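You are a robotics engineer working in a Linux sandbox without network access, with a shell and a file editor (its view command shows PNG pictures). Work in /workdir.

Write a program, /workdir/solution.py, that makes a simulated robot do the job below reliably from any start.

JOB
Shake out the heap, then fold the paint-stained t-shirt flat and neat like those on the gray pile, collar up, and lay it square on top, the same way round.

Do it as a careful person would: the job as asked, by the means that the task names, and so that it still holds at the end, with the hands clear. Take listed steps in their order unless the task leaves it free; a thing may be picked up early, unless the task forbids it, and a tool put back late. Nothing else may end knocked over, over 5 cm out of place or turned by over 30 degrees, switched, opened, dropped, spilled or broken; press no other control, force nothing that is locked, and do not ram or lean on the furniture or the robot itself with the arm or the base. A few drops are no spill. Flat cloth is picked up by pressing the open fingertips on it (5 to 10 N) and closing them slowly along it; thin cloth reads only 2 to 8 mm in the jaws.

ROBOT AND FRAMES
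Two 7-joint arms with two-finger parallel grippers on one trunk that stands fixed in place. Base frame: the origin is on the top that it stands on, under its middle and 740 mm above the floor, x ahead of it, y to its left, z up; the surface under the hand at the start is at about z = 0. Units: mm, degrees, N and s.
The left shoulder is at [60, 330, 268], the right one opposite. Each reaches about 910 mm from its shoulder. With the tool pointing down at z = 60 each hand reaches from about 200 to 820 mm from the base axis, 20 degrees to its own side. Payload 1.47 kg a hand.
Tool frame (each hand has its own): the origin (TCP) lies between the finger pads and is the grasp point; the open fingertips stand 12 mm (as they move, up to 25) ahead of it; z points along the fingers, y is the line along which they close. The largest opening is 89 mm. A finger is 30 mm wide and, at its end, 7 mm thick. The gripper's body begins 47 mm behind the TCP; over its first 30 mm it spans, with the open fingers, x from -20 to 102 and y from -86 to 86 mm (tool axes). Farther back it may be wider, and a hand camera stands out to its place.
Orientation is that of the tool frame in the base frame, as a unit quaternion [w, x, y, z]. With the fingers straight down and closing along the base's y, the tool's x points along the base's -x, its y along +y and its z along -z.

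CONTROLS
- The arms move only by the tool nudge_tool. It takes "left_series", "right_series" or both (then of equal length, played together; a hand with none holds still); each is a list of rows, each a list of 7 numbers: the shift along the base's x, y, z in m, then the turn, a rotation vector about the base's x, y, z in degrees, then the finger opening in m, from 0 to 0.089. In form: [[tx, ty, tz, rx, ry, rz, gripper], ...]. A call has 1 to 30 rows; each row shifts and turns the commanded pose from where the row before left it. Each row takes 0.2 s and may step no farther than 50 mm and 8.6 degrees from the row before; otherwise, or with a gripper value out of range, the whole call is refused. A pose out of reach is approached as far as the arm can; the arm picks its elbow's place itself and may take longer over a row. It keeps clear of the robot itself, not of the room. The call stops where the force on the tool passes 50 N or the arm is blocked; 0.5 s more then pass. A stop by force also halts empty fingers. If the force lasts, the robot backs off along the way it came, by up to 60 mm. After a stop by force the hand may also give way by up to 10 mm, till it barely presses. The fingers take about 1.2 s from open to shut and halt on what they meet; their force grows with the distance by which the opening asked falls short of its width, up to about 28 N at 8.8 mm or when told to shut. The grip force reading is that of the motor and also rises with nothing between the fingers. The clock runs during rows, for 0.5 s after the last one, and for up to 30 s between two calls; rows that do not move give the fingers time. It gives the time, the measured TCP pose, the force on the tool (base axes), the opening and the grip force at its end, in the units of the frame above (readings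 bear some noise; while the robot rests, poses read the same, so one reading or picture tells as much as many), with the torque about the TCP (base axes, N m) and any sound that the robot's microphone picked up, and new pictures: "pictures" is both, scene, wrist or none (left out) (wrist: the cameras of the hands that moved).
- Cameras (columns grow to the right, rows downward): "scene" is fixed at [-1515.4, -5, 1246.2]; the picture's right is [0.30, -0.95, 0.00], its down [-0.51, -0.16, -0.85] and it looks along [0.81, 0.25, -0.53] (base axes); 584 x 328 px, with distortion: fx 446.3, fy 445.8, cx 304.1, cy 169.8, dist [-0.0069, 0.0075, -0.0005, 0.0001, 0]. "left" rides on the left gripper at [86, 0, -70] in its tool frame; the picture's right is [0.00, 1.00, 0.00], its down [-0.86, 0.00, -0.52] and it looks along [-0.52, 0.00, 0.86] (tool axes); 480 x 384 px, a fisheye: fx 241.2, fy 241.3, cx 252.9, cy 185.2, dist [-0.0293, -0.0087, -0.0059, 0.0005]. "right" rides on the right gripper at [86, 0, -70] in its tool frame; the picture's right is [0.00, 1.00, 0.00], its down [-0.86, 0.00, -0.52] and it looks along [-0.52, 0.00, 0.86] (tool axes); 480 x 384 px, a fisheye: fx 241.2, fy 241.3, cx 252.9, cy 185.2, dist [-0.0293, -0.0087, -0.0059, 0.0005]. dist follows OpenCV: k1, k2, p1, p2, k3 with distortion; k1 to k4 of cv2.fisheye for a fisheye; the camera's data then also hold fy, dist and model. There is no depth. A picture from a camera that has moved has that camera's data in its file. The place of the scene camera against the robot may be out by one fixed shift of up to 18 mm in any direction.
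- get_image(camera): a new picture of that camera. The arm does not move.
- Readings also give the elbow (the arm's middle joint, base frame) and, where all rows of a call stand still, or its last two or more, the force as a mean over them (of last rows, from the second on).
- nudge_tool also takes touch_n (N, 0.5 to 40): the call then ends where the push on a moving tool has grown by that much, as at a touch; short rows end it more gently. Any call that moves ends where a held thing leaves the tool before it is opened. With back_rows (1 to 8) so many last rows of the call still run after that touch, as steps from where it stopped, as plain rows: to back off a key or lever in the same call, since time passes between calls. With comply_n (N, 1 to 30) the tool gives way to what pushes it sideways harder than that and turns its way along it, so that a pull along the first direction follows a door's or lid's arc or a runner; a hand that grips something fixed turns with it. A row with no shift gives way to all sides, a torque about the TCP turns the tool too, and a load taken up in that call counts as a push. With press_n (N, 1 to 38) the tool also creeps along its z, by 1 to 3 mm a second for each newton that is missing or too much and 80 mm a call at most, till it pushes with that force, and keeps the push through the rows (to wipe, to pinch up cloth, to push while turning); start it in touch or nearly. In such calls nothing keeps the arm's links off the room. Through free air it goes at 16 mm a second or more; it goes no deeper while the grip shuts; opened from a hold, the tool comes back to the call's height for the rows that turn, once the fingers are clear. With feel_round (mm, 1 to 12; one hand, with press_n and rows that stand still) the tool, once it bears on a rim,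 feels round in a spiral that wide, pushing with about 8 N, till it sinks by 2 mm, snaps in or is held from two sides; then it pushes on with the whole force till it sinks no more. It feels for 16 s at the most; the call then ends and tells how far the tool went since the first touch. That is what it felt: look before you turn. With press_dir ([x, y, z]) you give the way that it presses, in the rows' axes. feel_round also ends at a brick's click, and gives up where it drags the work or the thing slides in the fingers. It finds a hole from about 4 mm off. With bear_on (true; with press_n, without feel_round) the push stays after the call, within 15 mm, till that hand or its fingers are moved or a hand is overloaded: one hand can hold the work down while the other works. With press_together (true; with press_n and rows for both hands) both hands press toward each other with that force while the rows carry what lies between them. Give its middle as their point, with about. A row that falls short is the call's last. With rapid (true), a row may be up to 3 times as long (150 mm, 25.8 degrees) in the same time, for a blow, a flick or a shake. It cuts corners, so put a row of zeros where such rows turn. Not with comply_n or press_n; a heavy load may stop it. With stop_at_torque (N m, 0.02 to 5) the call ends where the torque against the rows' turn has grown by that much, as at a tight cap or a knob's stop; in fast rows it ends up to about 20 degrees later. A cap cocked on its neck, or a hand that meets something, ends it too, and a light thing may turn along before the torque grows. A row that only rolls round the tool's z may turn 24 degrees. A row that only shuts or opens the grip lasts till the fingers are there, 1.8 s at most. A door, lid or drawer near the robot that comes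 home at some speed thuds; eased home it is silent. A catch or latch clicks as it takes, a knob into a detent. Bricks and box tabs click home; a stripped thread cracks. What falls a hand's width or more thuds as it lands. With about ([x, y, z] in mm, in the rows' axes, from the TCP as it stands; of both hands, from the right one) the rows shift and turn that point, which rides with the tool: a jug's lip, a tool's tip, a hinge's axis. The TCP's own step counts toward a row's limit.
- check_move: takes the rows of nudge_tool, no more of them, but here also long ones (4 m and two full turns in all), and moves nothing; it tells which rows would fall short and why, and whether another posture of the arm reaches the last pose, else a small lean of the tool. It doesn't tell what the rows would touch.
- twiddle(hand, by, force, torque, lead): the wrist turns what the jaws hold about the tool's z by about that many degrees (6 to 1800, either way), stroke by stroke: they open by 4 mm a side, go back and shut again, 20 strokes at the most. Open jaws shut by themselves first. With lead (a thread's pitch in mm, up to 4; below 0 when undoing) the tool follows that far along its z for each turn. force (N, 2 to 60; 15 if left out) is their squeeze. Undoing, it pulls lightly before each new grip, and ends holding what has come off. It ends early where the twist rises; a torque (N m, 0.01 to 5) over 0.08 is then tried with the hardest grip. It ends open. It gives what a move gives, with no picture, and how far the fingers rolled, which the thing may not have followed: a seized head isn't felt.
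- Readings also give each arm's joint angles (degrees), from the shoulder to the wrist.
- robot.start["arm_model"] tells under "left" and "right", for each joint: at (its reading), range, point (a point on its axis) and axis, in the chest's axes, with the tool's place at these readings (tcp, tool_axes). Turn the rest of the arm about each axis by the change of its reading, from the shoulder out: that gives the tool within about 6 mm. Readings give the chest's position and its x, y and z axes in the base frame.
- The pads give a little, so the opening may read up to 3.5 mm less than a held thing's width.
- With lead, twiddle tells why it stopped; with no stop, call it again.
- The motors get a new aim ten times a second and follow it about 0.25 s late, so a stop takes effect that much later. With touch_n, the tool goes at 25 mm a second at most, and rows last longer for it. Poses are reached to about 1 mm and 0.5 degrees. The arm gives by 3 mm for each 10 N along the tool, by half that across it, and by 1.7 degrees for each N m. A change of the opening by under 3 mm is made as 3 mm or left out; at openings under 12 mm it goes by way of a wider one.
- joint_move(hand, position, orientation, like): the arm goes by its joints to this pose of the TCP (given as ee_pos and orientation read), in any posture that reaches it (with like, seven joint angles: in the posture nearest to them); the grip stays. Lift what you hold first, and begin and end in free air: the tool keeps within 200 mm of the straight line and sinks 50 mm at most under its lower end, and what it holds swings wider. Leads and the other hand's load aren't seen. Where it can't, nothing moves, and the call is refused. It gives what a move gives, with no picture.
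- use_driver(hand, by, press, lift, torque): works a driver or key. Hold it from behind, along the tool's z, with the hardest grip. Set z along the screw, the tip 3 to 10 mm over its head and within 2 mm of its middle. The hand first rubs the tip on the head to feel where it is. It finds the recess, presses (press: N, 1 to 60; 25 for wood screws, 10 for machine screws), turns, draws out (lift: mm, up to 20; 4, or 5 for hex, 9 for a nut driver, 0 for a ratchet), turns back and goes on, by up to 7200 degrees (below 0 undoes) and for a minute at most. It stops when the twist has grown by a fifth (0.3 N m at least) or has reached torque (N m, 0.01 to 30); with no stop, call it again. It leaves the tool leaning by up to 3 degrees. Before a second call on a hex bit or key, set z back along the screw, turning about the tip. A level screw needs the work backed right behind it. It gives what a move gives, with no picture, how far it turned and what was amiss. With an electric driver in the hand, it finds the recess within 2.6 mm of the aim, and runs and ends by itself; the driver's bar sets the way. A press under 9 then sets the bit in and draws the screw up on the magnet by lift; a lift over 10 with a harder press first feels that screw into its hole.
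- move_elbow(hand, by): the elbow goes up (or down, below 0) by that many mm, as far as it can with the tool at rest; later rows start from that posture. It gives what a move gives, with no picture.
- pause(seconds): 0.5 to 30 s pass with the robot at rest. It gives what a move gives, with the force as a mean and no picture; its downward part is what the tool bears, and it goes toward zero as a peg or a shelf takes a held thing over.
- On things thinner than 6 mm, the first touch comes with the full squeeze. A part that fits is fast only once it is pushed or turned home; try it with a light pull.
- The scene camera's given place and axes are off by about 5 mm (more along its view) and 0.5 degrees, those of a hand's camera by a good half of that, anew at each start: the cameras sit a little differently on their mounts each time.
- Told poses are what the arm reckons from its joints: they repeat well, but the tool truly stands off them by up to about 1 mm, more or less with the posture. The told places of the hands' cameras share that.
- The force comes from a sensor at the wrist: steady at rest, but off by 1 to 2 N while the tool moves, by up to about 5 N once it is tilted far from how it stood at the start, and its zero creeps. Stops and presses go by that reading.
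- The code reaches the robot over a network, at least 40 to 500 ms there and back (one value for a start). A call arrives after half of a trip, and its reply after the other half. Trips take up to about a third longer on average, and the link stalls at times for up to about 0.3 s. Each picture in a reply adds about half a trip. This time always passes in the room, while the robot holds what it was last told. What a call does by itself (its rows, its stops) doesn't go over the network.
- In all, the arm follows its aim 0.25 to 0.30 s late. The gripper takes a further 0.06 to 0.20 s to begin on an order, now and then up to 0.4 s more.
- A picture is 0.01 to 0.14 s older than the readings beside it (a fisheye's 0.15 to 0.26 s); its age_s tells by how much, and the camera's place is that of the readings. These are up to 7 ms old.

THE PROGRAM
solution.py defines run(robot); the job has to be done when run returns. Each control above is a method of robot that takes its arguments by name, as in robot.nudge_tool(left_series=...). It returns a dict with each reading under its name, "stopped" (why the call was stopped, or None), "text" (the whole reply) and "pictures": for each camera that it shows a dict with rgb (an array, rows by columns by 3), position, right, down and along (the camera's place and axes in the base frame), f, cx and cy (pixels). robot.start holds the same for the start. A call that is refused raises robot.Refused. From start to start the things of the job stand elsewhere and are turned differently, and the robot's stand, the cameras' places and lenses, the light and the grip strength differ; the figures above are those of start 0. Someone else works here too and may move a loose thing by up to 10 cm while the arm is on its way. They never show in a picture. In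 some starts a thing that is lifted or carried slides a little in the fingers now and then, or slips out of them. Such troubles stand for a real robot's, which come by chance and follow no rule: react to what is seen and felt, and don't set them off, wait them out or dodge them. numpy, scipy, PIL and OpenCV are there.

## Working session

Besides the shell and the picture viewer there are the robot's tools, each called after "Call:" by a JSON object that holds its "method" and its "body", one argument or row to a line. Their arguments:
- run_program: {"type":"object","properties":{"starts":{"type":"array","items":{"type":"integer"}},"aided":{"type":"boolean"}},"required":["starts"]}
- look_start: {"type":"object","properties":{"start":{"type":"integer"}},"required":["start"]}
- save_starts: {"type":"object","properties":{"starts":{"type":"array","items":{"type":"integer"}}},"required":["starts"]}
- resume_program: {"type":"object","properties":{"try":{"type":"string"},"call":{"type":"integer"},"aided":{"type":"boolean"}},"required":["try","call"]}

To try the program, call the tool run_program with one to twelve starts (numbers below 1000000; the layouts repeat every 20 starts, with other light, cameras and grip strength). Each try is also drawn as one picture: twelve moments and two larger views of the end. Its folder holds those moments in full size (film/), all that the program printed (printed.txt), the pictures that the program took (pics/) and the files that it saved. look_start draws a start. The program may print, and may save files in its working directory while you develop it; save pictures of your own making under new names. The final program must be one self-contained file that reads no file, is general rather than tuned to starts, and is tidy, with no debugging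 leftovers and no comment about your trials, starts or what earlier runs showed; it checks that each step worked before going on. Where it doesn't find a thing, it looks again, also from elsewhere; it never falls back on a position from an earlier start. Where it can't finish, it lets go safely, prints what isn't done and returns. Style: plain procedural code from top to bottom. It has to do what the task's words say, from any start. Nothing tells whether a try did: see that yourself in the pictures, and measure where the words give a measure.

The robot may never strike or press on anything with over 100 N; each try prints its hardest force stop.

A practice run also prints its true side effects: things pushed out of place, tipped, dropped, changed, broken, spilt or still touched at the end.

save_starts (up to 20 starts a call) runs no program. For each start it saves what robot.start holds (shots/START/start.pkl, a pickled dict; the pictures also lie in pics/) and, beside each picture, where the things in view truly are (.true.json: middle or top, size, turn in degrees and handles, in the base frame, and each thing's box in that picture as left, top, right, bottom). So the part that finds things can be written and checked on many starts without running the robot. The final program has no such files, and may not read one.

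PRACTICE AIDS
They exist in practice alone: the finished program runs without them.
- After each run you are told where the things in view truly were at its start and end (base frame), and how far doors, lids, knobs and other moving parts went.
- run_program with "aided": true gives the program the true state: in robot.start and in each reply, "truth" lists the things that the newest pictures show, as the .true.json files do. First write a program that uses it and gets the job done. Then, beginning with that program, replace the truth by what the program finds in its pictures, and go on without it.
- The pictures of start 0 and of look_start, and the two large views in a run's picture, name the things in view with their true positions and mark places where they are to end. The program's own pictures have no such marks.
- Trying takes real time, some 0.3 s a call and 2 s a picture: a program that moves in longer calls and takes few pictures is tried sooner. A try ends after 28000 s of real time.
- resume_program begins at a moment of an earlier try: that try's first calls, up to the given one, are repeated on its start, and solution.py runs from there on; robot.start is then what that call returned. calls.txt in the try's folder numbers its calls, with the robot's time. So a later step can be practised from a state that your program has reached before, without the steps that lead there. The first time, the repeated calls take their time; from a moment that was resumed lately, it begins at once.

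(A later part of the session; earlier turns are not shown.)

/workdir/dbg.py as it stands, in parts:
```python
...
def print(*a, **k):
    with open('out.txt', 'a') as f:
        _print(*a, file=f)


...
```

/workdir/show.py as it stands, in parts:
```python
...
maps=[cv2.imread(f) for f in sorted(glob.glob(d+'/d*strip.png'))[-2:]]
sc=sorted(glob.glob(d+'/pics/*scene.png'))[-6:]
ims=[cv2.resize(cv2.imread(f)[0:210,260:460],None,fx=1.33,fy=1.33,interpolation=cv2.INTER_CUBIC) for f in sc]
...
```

View /workdir/v/m.png

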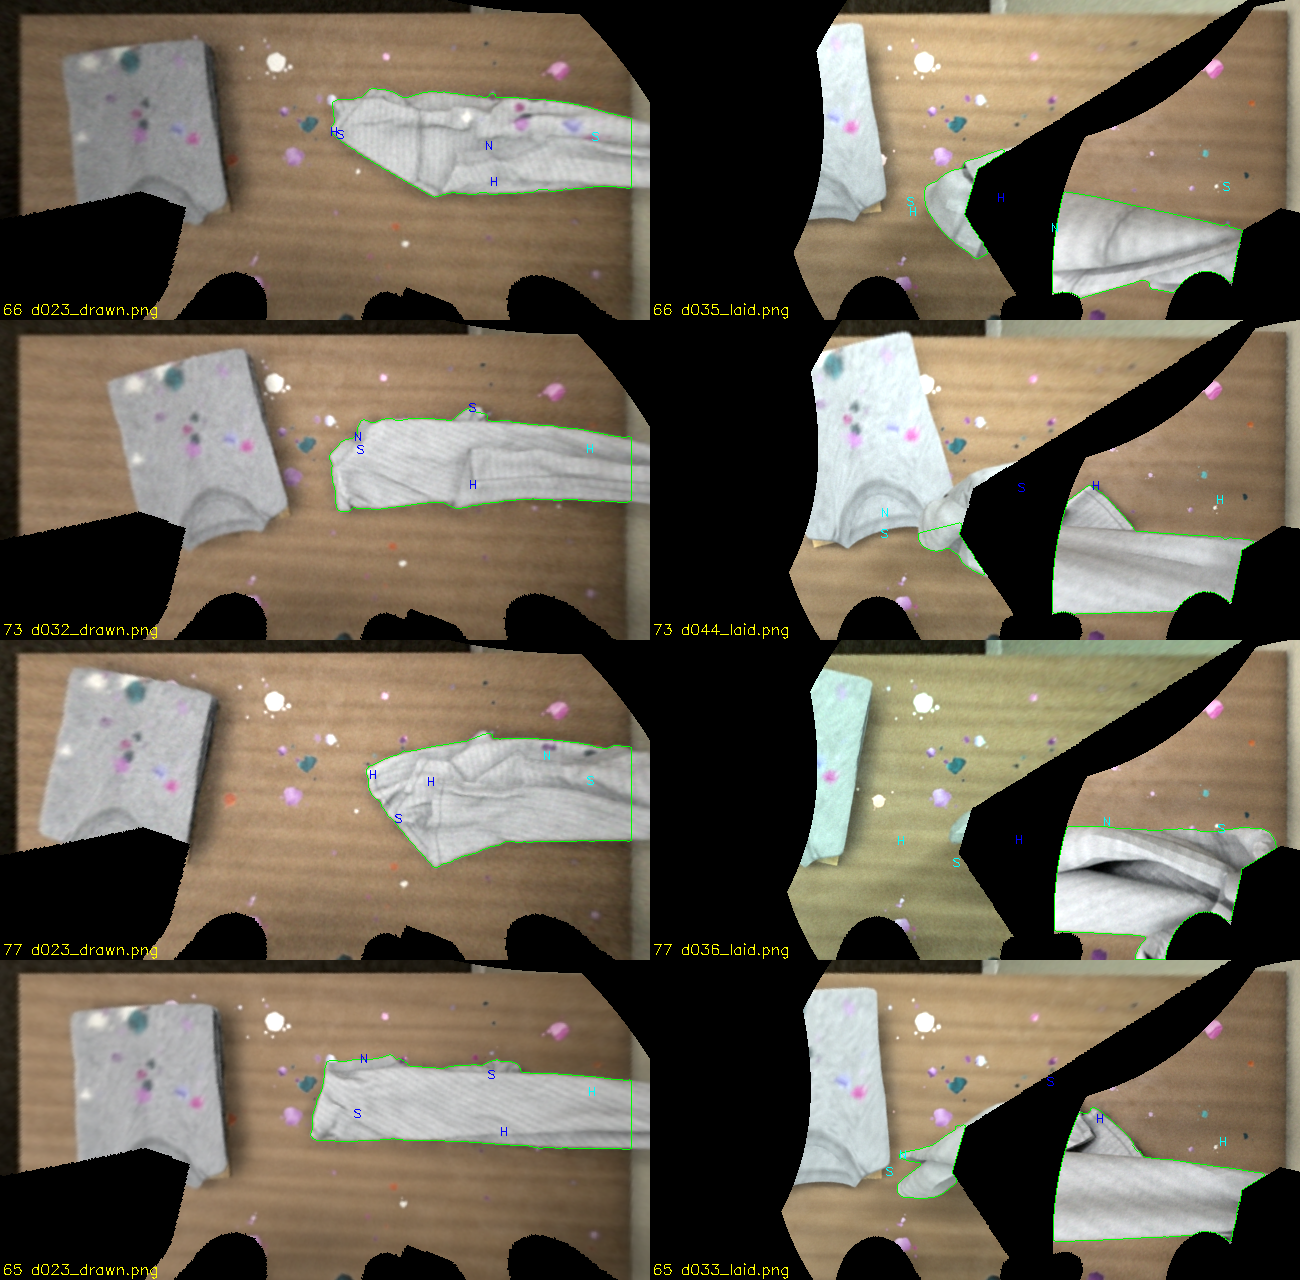

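```bash
cd /workdir && cat > rd.py <<'E'
"""Per two-hand round: what each hand truly held."""
import sys,json,re,numpy as np
N=['H1','H2','S1','S2','N']
for d in sys.argv[1:]:
    print('=====',d); log=[json.loads(l) for l in open(d+'/log.jsonl')]; txt=open(d+'/out.txt').read().split('\n')
    ev=[]; c=0
    for l in txt:
        m=re.search(r'#(\d+)',l)
        if m: c=int(m[1])
        if 'ribs' in l: ev.append((c,'rb%s/%s'%tuple(l.split()[1:3])))
        if ' turn ' in l: ev.append((c,'T'+l.split()[1][0]))
        if 'held fit' in l: ev.append((c,'HELD'+' '.join(l.split()[-2:])))
        if 'failed' in l: ev.append((c,'FAIL '+l[15:45]))
        if l.startswith('folded'): ev.append((c,'FOLDED'))
    for k,e in enumerate(log):
        p=e['pose']
        if e['shots']==['scene'] and abs(p['left'][2]-680)<15 and abs(p['right'][2]-680)<15 and p['right'][3]<60:
            t=[x for x in e.get('truth',[]) if 'paint' in x['name']]; last=log[k-1]
            if not t: 
                print(e['call'],'no truth, gap',round(p['left'][1]-p['right'][1]),' '.join(x for cc,x in ev if e['call']-2<=cc<=e['call']+7)); continue
            P=np.array(t[0]['own_corners']+[t[0]['neck']]); s=''
            for h in ('left','right'):
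                D=np.linalg.norm(P-p[h][:3],axis=1)
                s+=' %s(%.1f) %-20s'%(h[0],last[h+'_gripper_width'],','.join('%s:%d'%(N[i],D[i]) for i in np.argsort(D)[:3] if D[i]<130 or D[i]==D.min()))
            low=np.argsort(P[:,2])[:2]
            print('#%d'%e['call'],'gap %d'%(p['left'][1]-p['right'][1]),s,'low',' '.join('%s(y%d,d%d)'%(N[i],P[i,1]-p['right'][1],680-P[i,2]) for i in low),'|',' '.join(x for cc,x in ev if e['call']-2<=cc<=e['call']+7))
E
python rd.py runs/025_start{62,64,65,66,67,70,73,74,75,76,77,78} | cut -c1-200
```

```text
===== runs/025_start62
#32 gap 713  l(4.2) S1:13                r(4.6) H1:17                low S2(y247,d454) H2(y297,d301) | rb45/149 Tl
#46 gap 518  l(4.6) S2:10                r(4.2) H1:18                low S1(y353,d651) H2(y-44,d438) | HELD0.0 2932.0 FOLDED rb87/519
#101 gap 696  l(4.9) H1:16                r(4.2) S1:26                low S2(y487,d451) N(y136,d309) | rb133/420 Tl
#116 gap 674  l(4.6) S2:19                r(4.2) S1:25                low H2(y116,d523) H1(y576,d519) | rb177/309 Tr
#129 gap 732  l(4.6) S2:18                r(4.6) H2:13                low S1(y209,d442) H1(y295,d344) | rb50/33 Tl
#143 gap 482  l(4.6) S1:5                 r(4.6) H2:13                low S2(y293,d644) H1(y36,d406) | HELD3460.0 11280.0 FOLDED rb90/500
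#205 gap 619  l(3.0) H2:18                r(5.3) S2:23                low S1(y359,d430) N(y47,d281) | rb142/90 Tl
#218 gap 569  l(3.4) S1:28                r(5.3) S2:27                low H2(y403,d498) H1(y51,d439) | rb177/76 Tr
#236 gap 738  l(3.4) S1:27                r(2.7) H1:20                low S2(y275,d494) H2(y267,d318) | rb45/44 Tl
===== runs/025_start64
#33 gap 718  l(5.6) S2:6                 r(4.5) H2:12                low S1(y229,d461) N(y569,d318) | rb41/20 Tl
#48 gap 530  l(4.5) S1:8                 r(4.5) H2:13                low S2(y320,d641) H1(y33,d416) | HELD672.0 4004.0 FOLDED rb88/576
===== runs/025_start65
#30 gap 668  l(4.8) S1:66,N:128          r(4.3) H1:9                 low S2(y346,d351) H2(y271,d339) | rb0/0 Tl
#44 gap 497  l(4.1) S2:5                 r(4.1) H1:10                low S1(y356,d645) H2(y-45,d442) | HELD1420.0 7116.0 FOLDED rb94/396
#147 gap 688  l(2.9) S1:25                r(6.7) S2:7,H1:36           low H2(y275,d333) N(y334,d114) | rb179/296 Tr
#162 gap 671  l(2.9) S1:24                r(6.7) H1:14                low S2(y128,d428) N(y485,d325) | rb35/79 Tl
#177 gap 432  l(4.8) S2:8                 r(6.5) H1:14                low S1(y264,d638) H2(y104,d396) | HELD3388.0 7484.0 FOLDED
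===== runs/025_start66
#32 gap 642  l(5.6) S1:18,H2:32          r(3.9) S2:7                 low H1(y444,d280) N(y343,d101) | rb0/0 Tl FAIL no cloth within reach of the l
#72 gap 679  l(5.9) N:96                 r(3.1) H2:27                low S1(y380,d337) H1(y234,d327) | rb45/10 Tl
#85 gap 417  l(4.8) H1:20                r(3.1) H2:31                low N(y209,d637) S1(y22,d548) | rb16/41
#109 gap 696  l(3.1) N:7                  r(2.8) H2:28                low H1(y103,d336) S2(y643,d297) | rb120/47 Tl
#122 gap 388  l(3.6) H1:15                r(2.8) H2:30                low N(y185,d615) S1(y66,d496) | rb14/93 Tl
#142 gap 684  l(4.5) S2:112               r(2.8) H2:29                low S1(y349,d380) H1(y181,d242) | FAIL the shirt does not open out
#179 gap 669  l(4.5) S1:20                r(2.8) S2:15                low H1(y149,d510) H2(y597,d489) | rb1/202 Tr
#195 gap 719  l(4.5) S1:19                r(3.9) H1:14                low S2(y231,d441) N(y579,d313) | rb50/12 Tl
===== runs/025_start67
#30 gap 634  l(6.9) H2:28                r(4.5) S2:16                low S1(y572,d322) H1(y412,d316) | rb148/116 Tl
#43 gap 564  l(4.5) S1:104               r(4.5) S2:17                low H2(y504,d561) H1(y58,d521) | rb179/307 Tr
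#56 gap 688  l(3.9) S1:104               r(3.9) H1:26                low S2(y263,d374) H2(y234,d372) | rb51/26 Tl
#69 gap 439  l(4.5) H2:12                r(3.9) H1:24                low N(y175,d628) S1(y430,d533) | HELD16000.0 10596.0 rb16/337 Tr
#88 gap 752  l(3.9) H2:9                 r(4.5) S2:5                 low S1(y441,d449) H1(y421,d309) | FAIL the shirt does not open out
#134 gap 606  l(6.3) H2:20,S1:25          r(4.5) S2:19                low H1(y441,d245) N(y279,d107) | rb0/0 Tl FAIL no cloth within reach of the l
#184 gap 653  l(3.9) H2:16                r(7.2) S2:87                low H1(y538,d107) N(y109,d94) | rb126/29 Tl
#197 gap 478  l(3.9) S1:7                 r(6.9) S2:91                low H1(y32,d565) H2(y461,d524) | HELD14848.0 15296.0 rb20/397 Tr
===== runs/025_start70
#32 gap 710  l(4.8) S1:7                 r(4.8) H1:17                low S2(y242,d466) N(y582,d317) | rb44/109 Tl
#46 gap 526  l(3.5) S2:8                 r(4.5) H1:19                low S1(y358,d646) H2(y-53,d418) | HELD516.0 4328.0 FOLDED rb94/367
#150 gap 699  l(4.5) H1:2                 r(4.0) S1:6                 low S2(y478,d465) N(y137,d326) | rb137/322 Tl
#163 gap 644  l(4.8) S2:11                r(4.0) S1:6                 low H1(y537,d525) H2(y79,d500) | rb177/214 Tr
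#176 gap 755  l(4.5) S2:10                r(4.0) H2:9                 low S1(y229,d425) H1(y306,d333) | rb48/63 Tl
#190 gap 461  l(4.0) S1:4                 r(4.0) H2:11                low S2(y294,d655) H1(y53,d420) | HELD3992.0 15840.0 FOLDED rb86/419
===== runs/025_start73
#41 gap 654  l(5.8) N:34,S1:46           r(6.4) H1:19                low H2(y285,d327) S2(y417,d266) | rb0/0 Tl FAIL no cloth within reach of the l
#81 gap 651  l(3.8) H1:4                 r(6.4) S1:64                low H2(y435,d347) N(y125,d100) | rb0/0 Tl
#94 gap 524  l(3.8) H2:3                 r(6.4) S1:64                low S2(y132,d472) H1(y528,d437) | rb93/56 Tl
#107 gap 599  l(2.9) H1:74                r(6.1) S1:62                low S2(y372,d347) H2(y342,d345) | rb0/0 Tl
#121 gap 508  l(3.5) S2:18                r(6.1) S1:54                low H1(y413,d511) H2(y153,d430) | rb4/268 Tr
#140 gap 680  l(3.5) S2:17                r(5.8) H2:30                low S1(y221,d491) N(y532,d303) | FAIL the shirt does not open out
#178 gap 687  l(4.8) H1:28                r(3.5) S1:11                low S2(y536,d408) N(y180,d327) | rb143/250 Tl
===== runs/025_start74
#32 gap 659  l(4.0) S1:24                r(4.7) H1:17                low S2(y211,d466) N(y548,d327) | rb40/150 Tl
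#46 gap 482  l(4.0) S2:32                r(4.7) H1:17                low S1(y321,d629) H2(y38,d388) | HELD3104.0 6624.0 FOLDED rb89/389
#149 gap 594  l(6.5) H2:26                r(5.3) N:91                 low S1(y235,d353) H1(y543,d227) | rb142/30 Tl
#162 gap 410  l(3.1) S1:10                r(4.7) N:57                 low H1(y50,d617) H2(y370,d536) | rb29/516
#183 gap 557  l(3.7) H2:165               r(4.7) N:59                 low S1(y120,d330) H1(y558,d234) | rb0/0 Tl FAIL no cloth within reach of the l
===== runs/025_start75
#32 gap 702  l(3.6) H2:9                 r(6.4) S2:21                low S1(y442,d444) H1(y407,d322) | rb135/339 Tl
#46 gap 652  l(4.4) S1:6                 r(6.0) S2:23                low H1(y74,d526) H2(y525,d523) | rb0/247 Tr
#59 gap 739  l(4.4) S1:7                 r(3.6) H1:20                low S2(y190,d428) H2(y289,d351) | rb46/70 Tl
#73 gap 457  l(3.6) S2:18                r(3.6) H1:21                low S1(y314,d646) H2(y95,d426) | HELD4824.0 11272.0 rb91/192 Tl
#92 gap 736  l(4.0) S1:4                 r(3.2) H1:22                low S2(y157,d403) H2(y293,d335) | FAIL the shirt does not open out
#128 gap 639  l(2.8) S1:16                r(4.8) S2:14                low H1(y107,d488) H2(y555,d477) | rb0/226 Tr
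#142 gap 744  l(2.8) S1:18                r(4.0) H1:13                low S2(y238,d442) N(y586,d331) | rb36/15 Tl
#156 gap 511  l(3.6) S2:13                r(4.0) H1:13                low S1(y353,d646) H2(y-73,d403) | HELD544.0 3932.0 FOLDED rb89/443
===== runs/025_start76
#35 gap 645  l(4.3) S1:4,H2:35           r(5.1) S2:10                low H1(y401,d336) N(y341,d130) | rb88/72 Tl
#46 gap 448  l(3.9) H1:23                r(4.7) S2:9                 low S1(y368,d387) N(y202,d314) | rb0/0 Tl FAIL no cloth within reach of the l
#95 gap 679  l(5.9) H1:25                r(7.0) S1:112               low S2(y377,d333) H2(y463,d321) | rb0/0 Tl
#108 gap 507  l(5.1) S2:13                r(6.6) S1:117               low H2(y49,d588) H1(y499,d526) | HELD12244.0 12692.0 rb25/848 Tl
#125 gap 700  l(3.5) H1:38                r(6.6) N:106,S1:114         low S2(y307,d374) H2(y471,d322) | rb0/0 Tl
#141 gap 521  l(3.5) S2:13                r(6.6) S1:107,N:128         low H1(y428,d531) H2(y155,d475) | HELD18000.0 18228.0 rb7/432 Tr
#157 gap 724  l(3.5) S2:14                r(5.5) H2:31                low S1(y225,d486) N(y539,d307) | FAIL the shirt does not open out
#194 gap 586  l(6.6) S2:51,N:128          r(5.9) H2:30                low H1(y216,d386) S1(y217,d324) | rb45/27 Tl
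===== runs/025_start77
#33 gap 658  l(4.4) H2:9                 r(5.1) S2:12                low H1(y416,d304) S1(y542,d91) | rb0/0 Tl FAIL no cloth within reach of the l
#73 gap 691  l(4.4) S1:28                r(4.1) H1:7                 low S2(y247,d418) H2(y269,d285) | rb113/23 Tl
#87 gap 488  l(4.1) S2:9                 r(3.7) H1:7                 low S1(y305,d639) H2(y79,d369) | HELD200.0 10512.0 FOLDED rb91/202
#188 gap 676  l(5.4) S2:7                 r(4.8) S1:17                low H2(y130,d517) H1(y593,d503) | rb0/274 Tr
#200 gap 709  l(5.1) S2:7                 r(4.1) H2:12                low S1(y223,d442) H1(y306,d332) | rb47/15 Tl
#214 gap 475  l(4.1) S1:8                 r(4.1) H2:12                low S2(y318,d653) H1(y-35,d411) | HELD112.0 5852.0 FOLDED
===== runs/025_start78
#58 gap 728  l(5.1) S1:7                 r(4.5) H1:10                low S2(y226,d479) N(y568,d334) | rb41/33 Tl
#74 gap 512  l(3.8) S2:8                 r(4.5) H1:10                low S1(y314,d639) H2(y-25,d359) | HELD1296.0 15452.0 FOLDED rb90/245
#158 gap 696  l(3.5) H2:8                 r(6.1) S2:16                low S1(y465,d479) N(y114,d335) | rb138/439 Tl
#171 gap 657  l(3.5) S1:22                r(5.1) S2:16                low H2(y542,d513) H1(y95,d509) | rb179/334 Tr
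#186 gap 740  l(3.5) S1:19                r(3.5) H1:6                 low S2(y203,d409) H2(y297,d332) | rb50/65 Tl
#201 gap 432  l(4.8) S2:17                r(3.5) H1:8                 low S1(y297,d647) H2(y103,d428) | HELD8876.0 12592.0 rb91/334 Tl
#220 gap 719  l(3.8) S1:3                 r(3.5) H1:9                 low S2(y145,d381) H2(y286,d325) | FAIL the shirt does not open out
```

```bash
cd /workdir && cat > sc.py <<'E'
"""python sc.py run:call ... : scene pictures of those calls"""
import sys,json,glob,os,cv2,numpy as np
ims=[]
for a in sys.argv[1:]:
    d,c=a.split(':'); d='runs/'+d; c=int(c); log=[json.loads(l) for l in open(d+'/log.jsonl')]
    ent=[e['call'] for e in log if e['call']>0 and e['shots']==['scene']]; F=[f for f in sorted(glob.glob(d+'/pics/*scene.png')) if not os.path.basename(f).startswith('000')]
    if len(F)>len(ent)+1: F=F[len(F)-len(ent):]
    im=cv2.resize(cv2.imread(F[ent.index(c)]),(640,360)); cv2.putText(im,a,(4,16),0,0.55,(0,255,255),1); ims.append(im)
while len(ims)%2: ims.append(ims[0]*0)
cv2.imwrite('v/m.png',np.vstack([np.hstack(ims[i:i+2]) for i in range(0,len(ims),2)]))
E
python sc.py 025_start75:73 025_start75:156 025_start78:201 025_start78:74 025_start70:190 025_start70:46; for a in 75:6[6-9] 75:7[0-3] 75:15[0-6] 78:19[4-9] 78:20[01] 70:18[4-9] 70:4[0-5] 65:17[1-7]; do s=${a%:*}; grep -E "^gap .*#${a#*:} " runs/025_start$s/out.txt | sed 's/ t=.*| l/ l/' | cut -c1-150 | sed "s/^/$s /"; done
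```

```text
75 gap 348 pull -0.3 #68 l [600, -22, 680] w=3.6 ff=28 F=[1.4, 0.0, -1.7] | r [600, -370, 680] w=3.6 ff=28 F=[0.0, 0.2, -0.9]
75 gap 392 pull 0.0 #69 l [600, 22, 680] w=3.6 ff=29 F=[1.4, 0.0, -2.7] | r [600, -370, 680] w=3.6 ff=28 F=[0.0, 0.5, -1.1]
75 gap 436 pull 1.0 #70 l [600, 66, 680] w=3.6 ff=28 F=[1.5, -1.4, -1.7] | r [600, -370, 680] w=3.6 ff=28 F=[0.1, 1.5, -0.9]
75 gap 458 pull 2.0 #71 l [600, 88, 680] w=3.6 ff=28 F=[1.1, -3.0, -2.0] | r [600, -370, 680] w=3.6 ff=28 F=[0.0, 2.5, -1.1]
75 gap 380 pull 0.1 #151 l [600, 10, 680] w=3.6 ff=10 F=[1.0, 0.9, -1.7] | r [600, -370, 680] w=4.0 ff=28 F=[-0.2, 0.6, -0.9]
75 gap 424 pull 0.1 #152 l [600, 54, 680] w=3.6 ff=10 F=[1.4, -0.5, -1.9] | r [600, -370, 680] w=4.0 ff=27 F=[-0.4, 0.6, -1.0]
75 gap 468 pull 0.1 #153 l [600, 98, 680] w=3.6 ff=10 F=[0.7, -0.5, -1.4] | r [600, -370, 680] w=4.0 ff=27 F=[0.0, 0.6, -1.1]
75 gap 512 pull 2.1 #154 l [600, 142, 680] w=3.6 ff=11 F=[0.8, -2.0, -2.1] | r [600, -370, 680] w=4.0 ff=28 F=[-0.2, 2.6, -0.8]
78 gap 344 pull 0.1 #196 l [600, -26, 680] w=4.8 ff=8 F=[1.7, 0.8, -2.3] | r [600, -370, 680] w=3.5 ff=28 F=[0.2, 0.5, -1.0]
78 gap 388 pull 0.6 #197 l [600, 18, 680] w=4.8 ff=8 F=[1.4, 0.3, -1.3] | r [600, -370, 680] w=3.5 ff=28 F=[0.4, 1.0, -0.9]
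78 gap 410 pull 1.2 #198 l [600, 40, 680] w=4.8 ff=8 F=[1.8, -0.3, -1.6] | r [600, -370, 680] w=3.5 ff=28 F=[0.4, 1.6, -0.9]
78 gap 432 pull 2.2 #199 l [600, 62, 680] w=4.8 ff=8 F=[1.1, -1.7, -1.9] | r [600, -370, 680] w=3.5 ff=28 F=[0.5, 2.6, -0.9]
70 gap 352 pull -0.3 #185 l [600, -18, 680] w=6.0 ff=3 F=[0.2, -1.8, -2.0] | r [600, -370, 680] w=4.0 ff=22 F=[-0.6, -0.4, -0.6]
70 gap 396 pull 0.2 #186 l [600, 26, 680] w=6.0 ff=2 F=[0.1, -1.4, -0.7] | r [600, -370, 680] w=4.0 ff=21 F=[-0.7, 0.1, -0.3]
70 gap 440 pull 0.9 #187 l [600, 70, 680] w=6.0 ff=2 F=[-0.1, -2.3, -1.0] | r [600, -370, 680] w=4.0 ff=21 F=[-0.6, 0.8, -0.4]
70 gap 462 pull 1.6 #188 l [600, 92, 680] w=6.0 ff=2 F=[0.2, -3.0, -1.0] | r [600, -370, 680] w=4.0 ff=21 F=[-0.6, 1.5, -0.5]
70 gap 417 pull -0.2 #41 l [600, 47, 680] w=3.5 ff=21 F=[-0.1, -1.1, -0.7] | r [600, -370, 680] w=4.5 ff=21 F=[-0.2, -0.5, -0.5]
70 gap 461 pull 0.0 #42 l [600, 91, 680] w=3.5 ff=21 F=[0.1, -1.2, -0.9] | r [600, -370, 680] w=4.5 ff=21 F=[0.0, -0.3, -0.5]
70 gap 505 pull 0.9 #43 l [600, 135, 680] w=3.5 ff=21 F=[0.5, -2.1, -1.1] | r [600, -370, 680] w=4.5 ff=22 F=[0.1, 0.6, -0.5]
70 gap 527 pull 1.9 #44 l [600, 157, 680] w=3.5 ff=20 F=[0.1, -3.0, -1.0] | r [600, -370, 680] w=4.5 ff=21 F=[0.0, 1.6, -0.6]
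65 gap 344 pull 0.1 #173 l [600, -26, 680] w=4.8 ff=4 F=[0.0, 0.1, 0.1] | r [600, -370, 680] w=6.5 ff=21 F=[-2.6, -0.5, -2.4]
65 gap 388 pull 0.5 #174 l [600, 18, 680] w=4.8 ff=4 F=[0.0, -1.4, -0.3] | r [600, -370, 680] w=6.5 ff=22 F=[-2.5, -0.1, -2.4]
65 gap 432 pull 1.9 #175 l [600, 62, 680] w=4.8 ff=3 F=[0.3, -2.0, -0.2] | r [600, -370, 680] w=6.5 ff=22 F=[-2.4, 1.3, -2.1]
```

View /workdir/v/m.png

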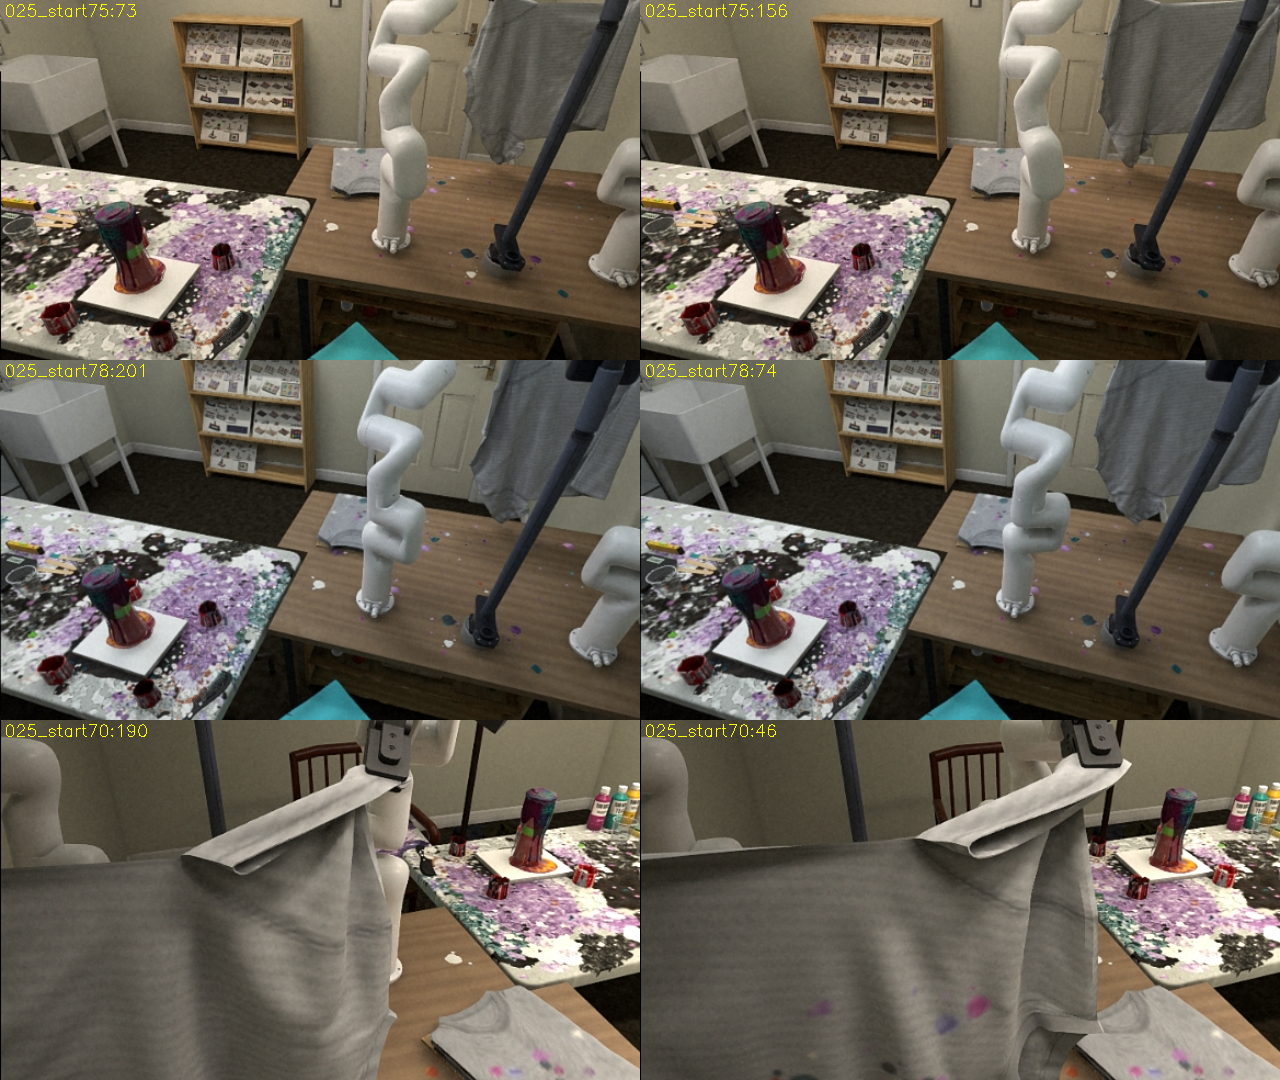

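```bash
cd /workdir && sed -i "s/if ' turn ' in l: ev.append((c,'T'+l.split()\[1\]\[0\]))/if ' turn ' in l: ev.append((c,'T'+''.join(l.split()[1:]).replace(\"'\",'')))/" rd.py && python rd.py runs/023_start{20,21,22,23,27,28,29,30,31,32,33,39} | cut -c1-170
```

```text
===== runs/023_start20
#25 gap 413  l(6.4) H2:9,S1:59           r(3.9) S2:94                low H1(y392,d138) N(y333,d128) | rb107/12 T(left,0) FAIL no cloth within reach of the l
#63 gap 618  l(4.4) N:96                 r(3.7) H2:36                low H1(y141,d405) S1(y345,d298) | rb125/215 T(left,0)
#77 gap 413  l(3.2) H1:11                r(3.7) H2:40                low N(y160,d623) S2(y404,d526) | rb15/123 T(right,50)
#97 gap 543  l(3.2) H1:11                r(3.7) S2:115               low S1(y52,d551) H2(y378,d370) | 
===== runs/023_start21
#29 gap 595  l(3.6) H2:19                r(6.8) S2:27                low S1(y376,d483) N(y64,d279) | rb129/497 T(left,0)
#41 gap 591  l(4.4) S1:12                r(6.8) S2:21                low H1(y55,d538) H2(y513,d526) | rb2/539 T(right,50)
#54 gap 486  l(4.4) S1:11                r(4.4) H2:3                 low S2(y366,d628) H1(y68,d447) | rb97/370 HELD12520.0 15932.0 T(left,0)
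#73 gap 734  l(4.4) S2:9                 r(4.0) H2:4                 low S1(y193,d460) N(y548,d337) | rb36/17 T(left,0)
#86 gap 469  l(3.6) S1:24                r(4.0) H2:5                 low S2(y346,d645) H1(y-11,d411) | rb90/287 HELD1212.0 7076.0 FOLDED rb89/462
===== runs/023_start22
#27 gap 452  l(5.5) S1:20,S2:22          r(6.2) H1:144               low N(y463,d282) H2(y14,d196) | rb0/0 T(left,0) FAIL no cloth within reach of the l
#64 gap 600  l(4.3) S1:12                r(4.3) H1:33                low S2(y137,d463) N(y476,d316) | rb42/151 T(left,0)
#78 gap 455  l(2.7) S2:3                 r(4.3) H1:45                low S1(y188,d610) N(y431,d342) | rb80/175 T(left,0)
#97 gap 634  l(3.9) S1:14                r(4.3) H1:43                low S2(y117,d365) N(y445,d319) | rb23/51 T(right,0)
===== runs/023_start23
#27 gap 494  l(4.3) S2:71                r(5.2) H1:162               low S1(y261,d518) N(y459,d226) | rb79/287 T(left,0)
#41 gap 585  l(3.6) S1:12                r(5.2) H1:156               low S2(y173,d549) N(y472,d345) | rb54/84 T(left,0)
#54 gap 466  l(4.0) S2:26                r(5.2) H2:163               low S1(y153,d572) N(y440,d330) | rb75/101 T(right,0)
#70 gap 655  l(3.6) S2:28                r(4.0) S1:21                low H2(y145,d500) H1(y581,d442) | rb5/220 T(right,50)
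#85 gap 453  l(3.1) S2:27                r(3.6) H1:22                low S1(y396,d611) H2(y-21,d443) | rb100/348 HELD11812.0 19336.0 T(left,0)
#100 gap 753  l(3.6) S1:8                 r(3.6) H1:23                low S2(y229,d472) N(y575,d333) | rb39/12 T(left,0)
===== runs/023_start27
#27 gap 413  l(6.5) H1:70                r(7.9) S2:108               low S1(y41,d475) H2(y442,d276) | rb110/218 HELD0.0 0.0 T(left,0)
#42 gap 440  l(3.6) S1:19                r(7.6) S2:84                low H1(y75,d526) H2(y378,d507) | rb17/412 T(right,50)
#61 gap 525  l(3.2) S1:15                r(3.2) H2:5                 low S2(y408,d628) H1(y-59,d446) | rb103/544 HELD10240.0 16324.0 T(left,0)
#75 gap 738  l(5.2) S2:8                 r(3.2) H2:6                 low S1(y240,d481) N(y585,d342) | rb36/22 T(left,0)
#88 gap 522  l(4.0) S1:26                r(3.2) H2:7                 low S2(y374,d635) H1(y-69,d417) | rb97/291 HELD524.0 4016.0 FOLDED rb94/454
===== runs/023_start28
#30 gap 681  l(4.1) S1:1                 r(3.5) H1:11                low S2(y264,d469) N(y593,d286) | rb55/77 T(left,0)
#43 gap 531  l(3.5) S2:12                r(3.5) H1:10                low S1(y357,d635) H2(y16,d403) | rb88/169 HELD20.0 4352.0 FOLDED rb90/489
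===== runs/023_start29
#67 gap 586  l(4.3) N:38                 r(4.0) H2:35                low H1(y120,d395) S1(y327,d269) | rb112/57 T(left,0)
#80 gap 364  l(3.6) H1:17                r(4.0) H2:39                low N(y124,d583) S2(y333,d516) | rb8/91 T(right,50)
#98 gap 531  l(3.6) H1:14                r(4.9) S2:86                low S1(y54,d557) H2(y413,d353) | rb107/245 HELD4912.0 736.0 T(left,0)
#117 gap 546  l(4.0) S1:14                r(4.9) S2:53                low H1(y47,d579) H2(y454,d515) | rb179/84 T(right,50)
#131 gap 502  l(4.0) S1:13                r(4.9) H2:3                 low S2(y371,d627) H1(y-2,d432) | rb100/373 HELD10680.0 22504.0 T(left,0)
#149 gap 726  l(4.9) S2:1                 r(4.3) H2:5                 low S1(y195,d459) N(y550,d327) | rb43/24 T(left,0)
===== runs/023_start30
#30 gap 641  l(3.9) S1:52                r(3.9) H1:14                low S2(y307,d396) H2(y234,d344) | rb117/47 T(left,0)
#42 gap 487  l(3.7) S2:9                 r(3.9) H1:14                low S1(y326,d648) H2(y-11,d431) | rb89/234 HELD500.0 9420.0 FOLDED rb90/667
===== runs/023_start31
#27 gap 509  l(5.6) H1:26,S2:66          r(4.5) S1:97                low H2(y426,d258) N(y151,d143) | rb9/2 T(left,0) FAIL stopped in row 7 (right hand):
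#64 gap 536  l(2.9) N:11                 r(6.7) H1:40                low S2(y377,d290) S1(y490,d286) | rb74/12 T(left,0) FAIL no cloth within reach of the l
===== runs/023_start32
#31 gap 660  l(3.1) H2:13                r(4.3) S2:11                low S1(y463,d473) N(y115,d340) | rb141/166 T(left,0)
#45 gap 657  l(3.9) S1:24                r(4.3) S2:9                 low H2(y529,d507) H1(y72,d493) | rb178/64 T(right,50)
#58 gap 468  l(3.9) S1:23                r(4.3) H2:8                 low S2(y353,d615) H1(y10,d450) | rb99/119 HELD8940.0 9320.0 T(left,0)
#76 gap 711  l(5.1) S2:8                 r(3.9) H2:11                low S1(y186,d448) N(y538,d333) | rb37/36 T(left,0)
#90 gap 476  l(3.9) S1:33                r(3.9) H2:9                 low S2(y334,d630) H1(y20,d385) | rb85/36 T(right,0)
#112 gap 655  l(3.9) S1:30                r(4.3) S2:14                low H1(y113,d519) H2(y574,d485) | rb3/93 T(right,50)
===== runs/023_start33
#29 gap 539  l(5.3) H1:28                r(7.9) S1:14                low N(y115,d184) S2(y480,d164) | rb0/0 T(left,0) FAIL no cloth within reach of the l
#67 gap 628  l(4.3) N:15                 r(3.6) H2:175               low S1(y480,d270) S2(y499,d243) | rb0/0 T(left,0)
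#78 gap 474  l(4.0) S2:128               r(3.6) H2:189               low S1(y278,d514) N(y451,d317) | rb48/18 T(left,0)
#93 gap 586  l(4.3) S1:9                 r(3.6) H2:185               low S2(y218,d562) N(y515,d340) | rb54/20 T(right,0)
===== runs/023_start39
#30 gap 657  l(3.3) S1:26                r(7.0) H1:5                 low S2(y188,d482) N(y533,d345) | rb39/55 T(left,0)
#45 gap 505  l(3.7) S2:16                r(6.7) H1:6                 low S1(y310,d628) H2(y-35,d341) | rb85/125 HELD560.0 6044.0 FOLDED rb87/236
#86 gap 658  l(3.3) H2:13                r(4.8) S2:26                low S1(y471,d443) N(y122,d332) | rb137/288 T(left,0)
#99 gap 629  l(3.3) S1:36                r(5.2) S2:27                low H2(y464,d534) H1(y30,d456) | rb174/202 T(right,50)
#113 gap 500  l(3.3) S1:36                r(4.8) H2:22                low S2(y384,d599) H1(y-31,d441) | rb99/132 HELD12300.0 6792.0 T(left,0) FAIL the controller broke th
```

```bash
cd /workdir && cat > mm.py <<'E'
"""python mm.py run:call:n ... : the next n maps from that call on"""
import sys,glob,os,cv2,numpy as np
ims=[]
for a in sys.argv[1:]:
    d,c,n=a.split(':'); F=[f for f in sorted(glob.glob('runs/%s/d*.png'%d)) if int(os.path.basename(f)[1:4])>=int(c)][:int(n)]
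    for f in F:
        im=cv2.imread(f); cv2.putText(im,d[4:]+' '+os.path.basename(f),(2,314),0,0.5,(0,255,255),1); ims.append(im)
while len(ims)%2: ims.append(ims[0]*0)
cv2.imwrite('v/m.png',np.vstack([np.hstack(ims[i:i+2]) for i in range(0,len(ims),2)]))
E
python mm.py 025_start66:85:2 025_start66:122:2 025_start67:73:2 023_start20:77:2 023_start29:80:2
```

```text
(no output)
```

View /workdir/v/m.png

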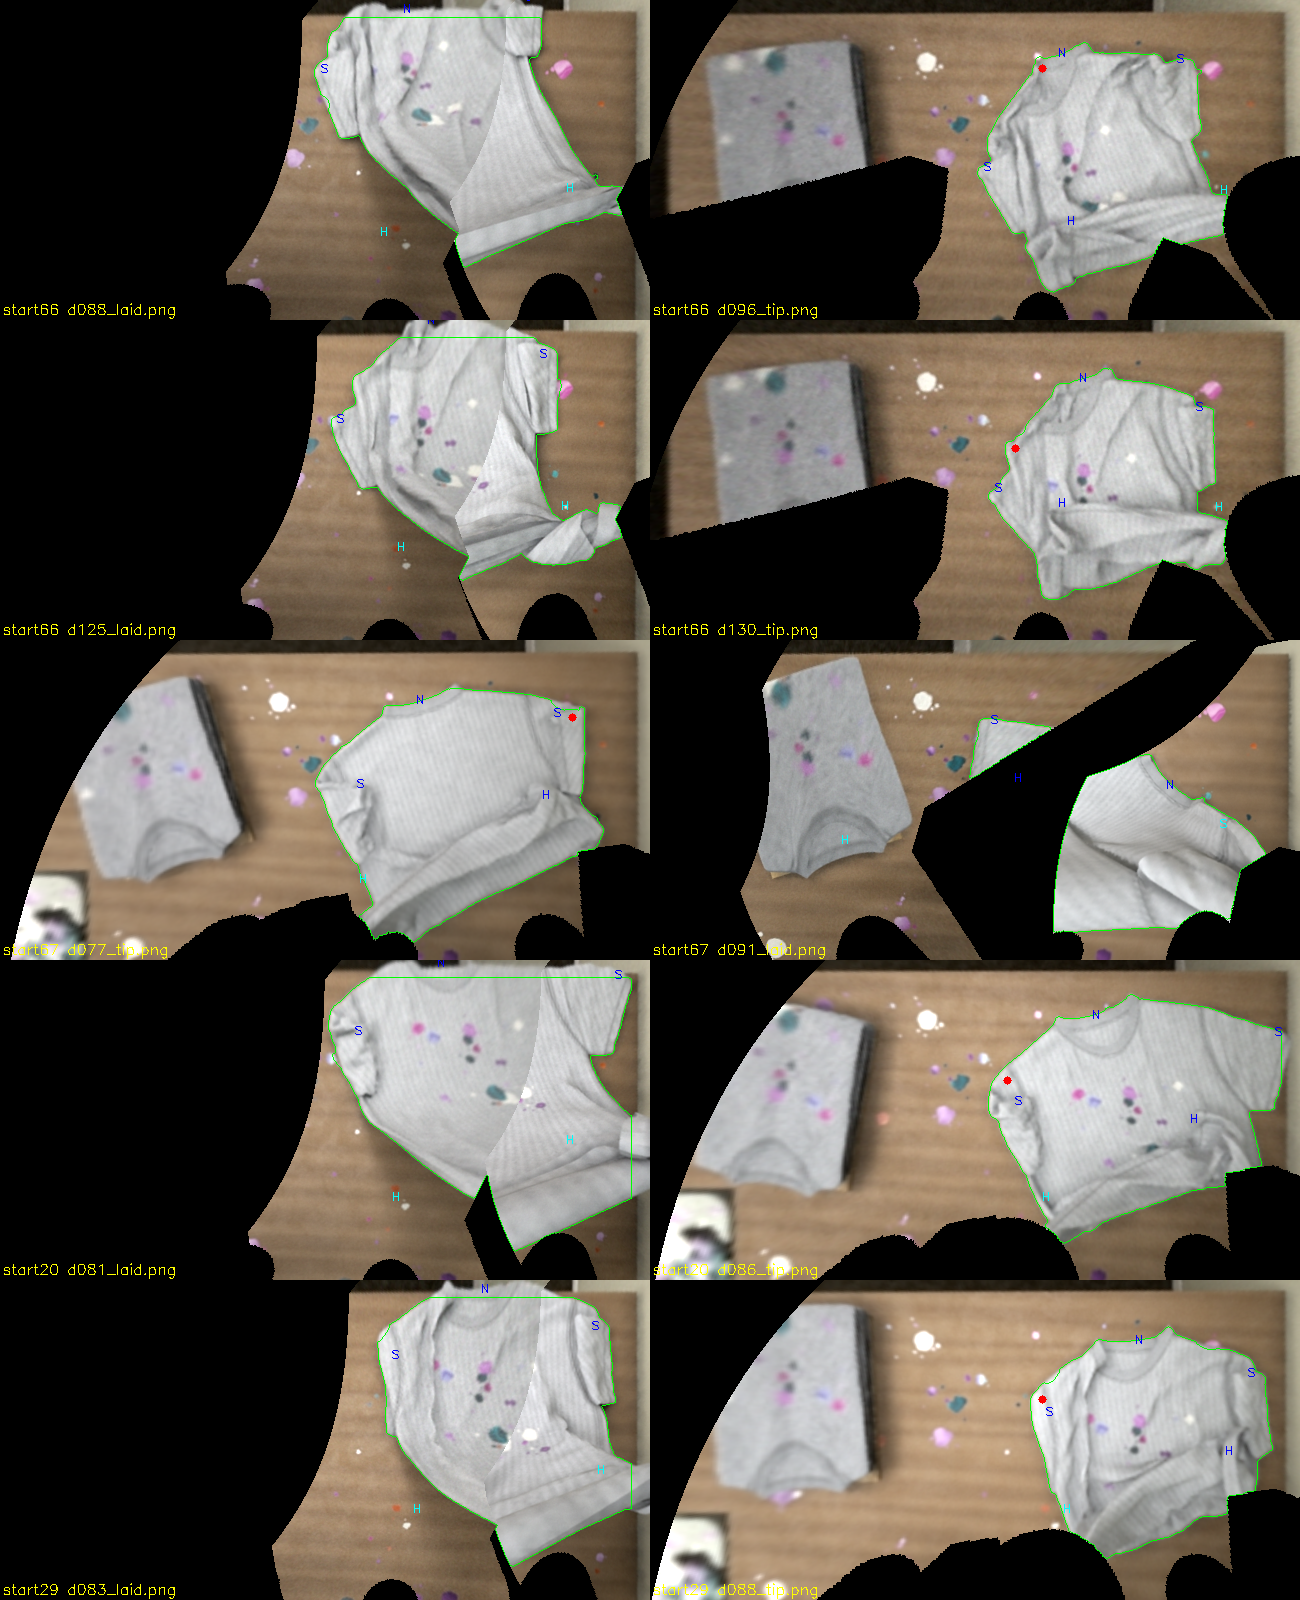

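```bash
cd /workdir && f(){ grep -v "^gap" runs/025_start$1/out.txt | sed 's/ wall=[0-9]*//' | cut -c1-260 | grep -B$2 -A$3 "$4" | head -$5; }; echo == 62; f 62 8 2 "OFF" 30; echo == 78; f 78 9 2 "OFF #1[01]" 16; echo == 74; f 74 14 8 "OFF #21[0-9]" 30
```

```text
== 62
   truth #52 [[317, -385, 34], [539, -446, 2], [681, 79, 1], [338, 109, 27], [315, 172, 2]] open 0.69 top 44.0 up
   ribs 87 519
   flat fit [ 309. -442.   87.] 48.0 stains 1152.0 layout [ 378. -470.   97.]
   hem top 2.0 651.4017857142857
   shut #55 t=113.8 | l [461, 174, -1] w=3.4 ff=28 F=[-0.1, -0.2, 6.3] | r [428, -425, 0] w=4.2 ff=28 F=[-0.1, 0.1, 8.2]
   truth #63 [[595, -432, 276], [618, -422, 537], [624, 129, 437], [570, 80, 152], [612, 227, 499]] open 0.1 top 642.0 up
   swivel right -3 [ 9. 27.] joint j1 4 err 1.0
inward #65 t=128.0 | l [175, 198, 186] w=3.4 ff=28 F=[-0.4, -1.8, -0.1] | r [221, -455, 186] w=3.4 ff=28 F=[-0.2, 2.2, -0.9]
   OFF #66 t=131.0 | l [510, 222, 14] w=3.4 ff=27 F=[0.2, -0.5, 4.5] | r [556, -431, 14] w=3.4 ff=28 F=[-0.4, 2.1, -2.2]
['stops so far: 1, the hardest at 50 N', 'stopped in row 13 (left hand): the force on the tool passed its limit at 50 N (the readings are from after the stop); the commanded pose is now the measured one']
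A step failed: stopped in row 13 (left hand): the force on the tool passed its limit at 50 N (the readings are from after the stop); the commanded pose is now the measured one
--
   hem top 79.0 647.0
   shut #153 t=295.9 | l [443, 112, -1] w=4.2 ff=28 F=[0.0, -0.6, 12.7] | r [417, -405, -1] w=6.1 ff=22 F=[-2.9, -0.1, 13.5]
   truth #161 [[608, -277, 560], [591, -362, 264], [571, 110, 156], [626, 112, 420], [599, 244, 513]] open 0.11 top 638.0 down
laid #162 t=309.3 | l [192, 179, 12] w=3.4 ff=28 F=[0.3, -1.7, 4.5] | r [260, -383, 12] w=4.9 ff=18 F=[-0.4, 2.6, 2.0]
   truth #164 [[309, -310, 11], [566, -378, 31], [646, 128, 1], [397, 95, 9], [274, 185, 38]] open 0.69 top 66.0 up
   ribs 99 200
   flat fit [ 369. -442.   98.] 252.0 stains 1152.0 layout [ 378. -470.   97.]
   hem top -2.0 651.4017857142857
   OFF #166 t=316.4 | l [403, 191, -1] w=55.5 ff=0 F=[0.0, -0.4, 0.8] | r [483, -407, -1] w=55.5 ff=0 F=[-1.2, 1.4, -3.2]
['stops so far: 2, the hardest at 50 N', 'stopped in row 11 (left hand): the force on the tool passed its limit at 50 N (the readings are from after the stop); the commanded pose is now the measured one']
A step failed: stopped in row 11 (left hand): the force on the tool passed its limit at 50 N (the readings are from after the stop); the commanded pose is now the measured one
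== 78
laid #95 t=204.5 | l [197, 172, 322] w=4.5 ff=6 F=[1.2, -1.0, -0.4] | r [338, -350, 225] w=2.9 ff=5 F=[0.1, 1.2, 0.0]
folded #96 t=207.6 | l [311, 194, 18] w=4.5 ff=7 F=[0.0, 0.1, 1.1] | r [311, -355, 18] w=2.9 ff=6 F=[0.0, 1.0, -0.3]
   truth #98 [[610, -289, 2], [322, -350, 4], [325, 224, 9], [649, 157, 6], [280, 244, 2]] open 0.65 top 44.0 down
   ribs 104 540
   flat fit [ 392. -413.   99.] 13512.0 stains 0.0 layout [ 412. -430.  101.]
   hem top 78.0 657.0
   shut #101 t=223.3 | l [406, 227, -1] w=4.8 ff=7 F=[-0.4, 1.1, 9.6] | r [492, -295, -1] w=3.8 ff=8 F=[0.6, 1.0, 5.6]
   truth #116 [[619, -307, 522], [592, -304, 288], [575, 231, 159], [630, 236, 414], [599, 366, 516]] open 0.11 top 634.0 down
laid #117 t=245.4 | l [165, 283, 12] w=4.5 ff=5 F=[1.8, 2.4, 11.8] | r [289, -352, 12] w=3.8 ff=8 F=[0.4, 1.7, 0.2]
   OFF #118 t=247.2 | l [430, 130, 480] w=35.8 ff=0 F=[-0.2, 1.6, 1.8] | r [430, -270, 480] w=35.8 ff=0 F=[0.5, 0.1, -0.2]
["left hand out of reach, approached as far as the arm can: row 6 (row 6: the arm would meet the robot's body; short by 28.0 mm and 1.0 degrees)", 'stops so far: 1', "stopped in row 6 (left hand): the arm was blocked (arm near the robot's body); the commanded 
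A step failed: stopped in row 6 (left hand): the arm was blocked (arm near the robot's body); the commanded pose is now the measured one
== 74
   truth #185 [[315, 192, 4], [279, 223, 87], [382, -267, 1], [300, -278, 39], [328, -343, 188]] open 0.14 top 258.0 up
   truth #186 [[276, 187, 7], [243, 210, 89], [382, -267, 1], [300, -278, 39], [328, -343, 188]] open 0.14 top 259.0 up
   ribs 0 0
   turn left 558
   truth #188 [[302, 166, 2], [292, 189, 2], [381, -267, 1], [284, -269, 8], [323, -358, 90]] open 0.21 top 170.0 up
A step failed: no cloth within reach of the left hand
   truth #194 [[365, -173, 1], [362, -146, 1], [395, -210, 49], [407, -52, 35], [338, -76, 94]] open 0.14 top 101.0 down
pile [432. 444.  -8. 353. 282.]
   shut #202 t=406.2 | l [438, -150, 0] w=7.8 ff=16 F=[-0.2, -1.4, 7.3] | r [500, -350, 620] w=88.7 ff=0 F=[-0.5, -0.2, 0.3]
   truth #207 [[374, 97, 4], [449, -32, 10], [458, -382, 1], [451, 152, 7], [372, -101, 28]] open 0.27 top 60.0 down
   shut #209 t=432.1 | l [380, 460, 490] w=88.3 ff=0 F=[0.1, -0.2, 0.2] | r [450, 144, 0] w=5.9 ff=15 F=[0.7, -0.6, 6.9]
   TIGHT right [-137.  -76.] [425. 150. 820.  35.  62.  68.   0.] [ 430. -410.  310.   40.    0.  -10.    0.]
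   TIGHT right [-33. -12.] [425. 150. 820.  35.  62.  68.   0.] [435. -97. 533.  35.  21.  22.   0.]
   swivel right 30 [ 3. 32.] joint j1 -9 err 4.0
   OFF #213 t=443.1 | l [380, 460, 490] w=88.3 ff=0 F=[0.2, -0.2, 0.1] | r [430, 27, 677] w=5.3 ff=28 F=[-0.8, 0.4, -1.3]
['stops so far: 1', 'stopped in row 3 (right hand): the arm was blocked (upper arm on something outside); the commanded pose is now the measured one']
A step failed: stopped in row 3 (right hand): the arm was blocked (upper arm on something outside); the commanded pose is now the measured one
   truth #214 [[469, 91, 163], [439, 126, 2], [411, -10, 68], [431, 38, 691], [341, 3, 435]] open 0.08 top 700.0 up
   swivel right 15 [-91.  21.] elbow j1 2 err 2.0
   OFF #217 t=450.2 | l [430, 300, 480] w=88.3 ff=0 F=[0.2, -0.2, 0.1] | r [380, -100, 100] w=4.7 ff=28 F=[-0.5, -0.1, -0.1]
['stops so far: 2', 'stopped in row 15 (right hand): the arm was blocked (upper arm on something outside); the commanded pose is now the measured one']
   swivel right 7 [-13.  27.] elbow j1 -6 err 0.0
   OFF #220 t=456.1 | l [430, 300, 480] w=88.3 ff=0 F=[0.2, -0.1, 0.2] | r [380, -100, 100] w=4.7 ff=28 F=[-0.7, 0.1, -0.3]
['stops so far: 3', 'stopped in row 11 (right hand): the arm was blocked (upper arm on something outside); the commanded pose is now the measured one']
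   swivel right 7 [-12.  27.] elbow j1 -6 err 0.0
   OFF #223 t=462.1 | l [430, 300, 480] w=88.3 ff=0 F=[0.3, 0.0, 0.1] | r [380, -100, 100] w=4.7 ff=28 F=[-0.6, -0.4, -0.5]
['stops so far: 4', 'stopped in row 12 (right hand): the arm was blocked (upper arm on something outside); the commanded pose is now the measured one']
   truth #225 [[458, 77, 45], [438, 127, 2], [383, -37, 1], [455, -78, 45], [297, -153, 23]] open 0.19 top 119.0 up
```

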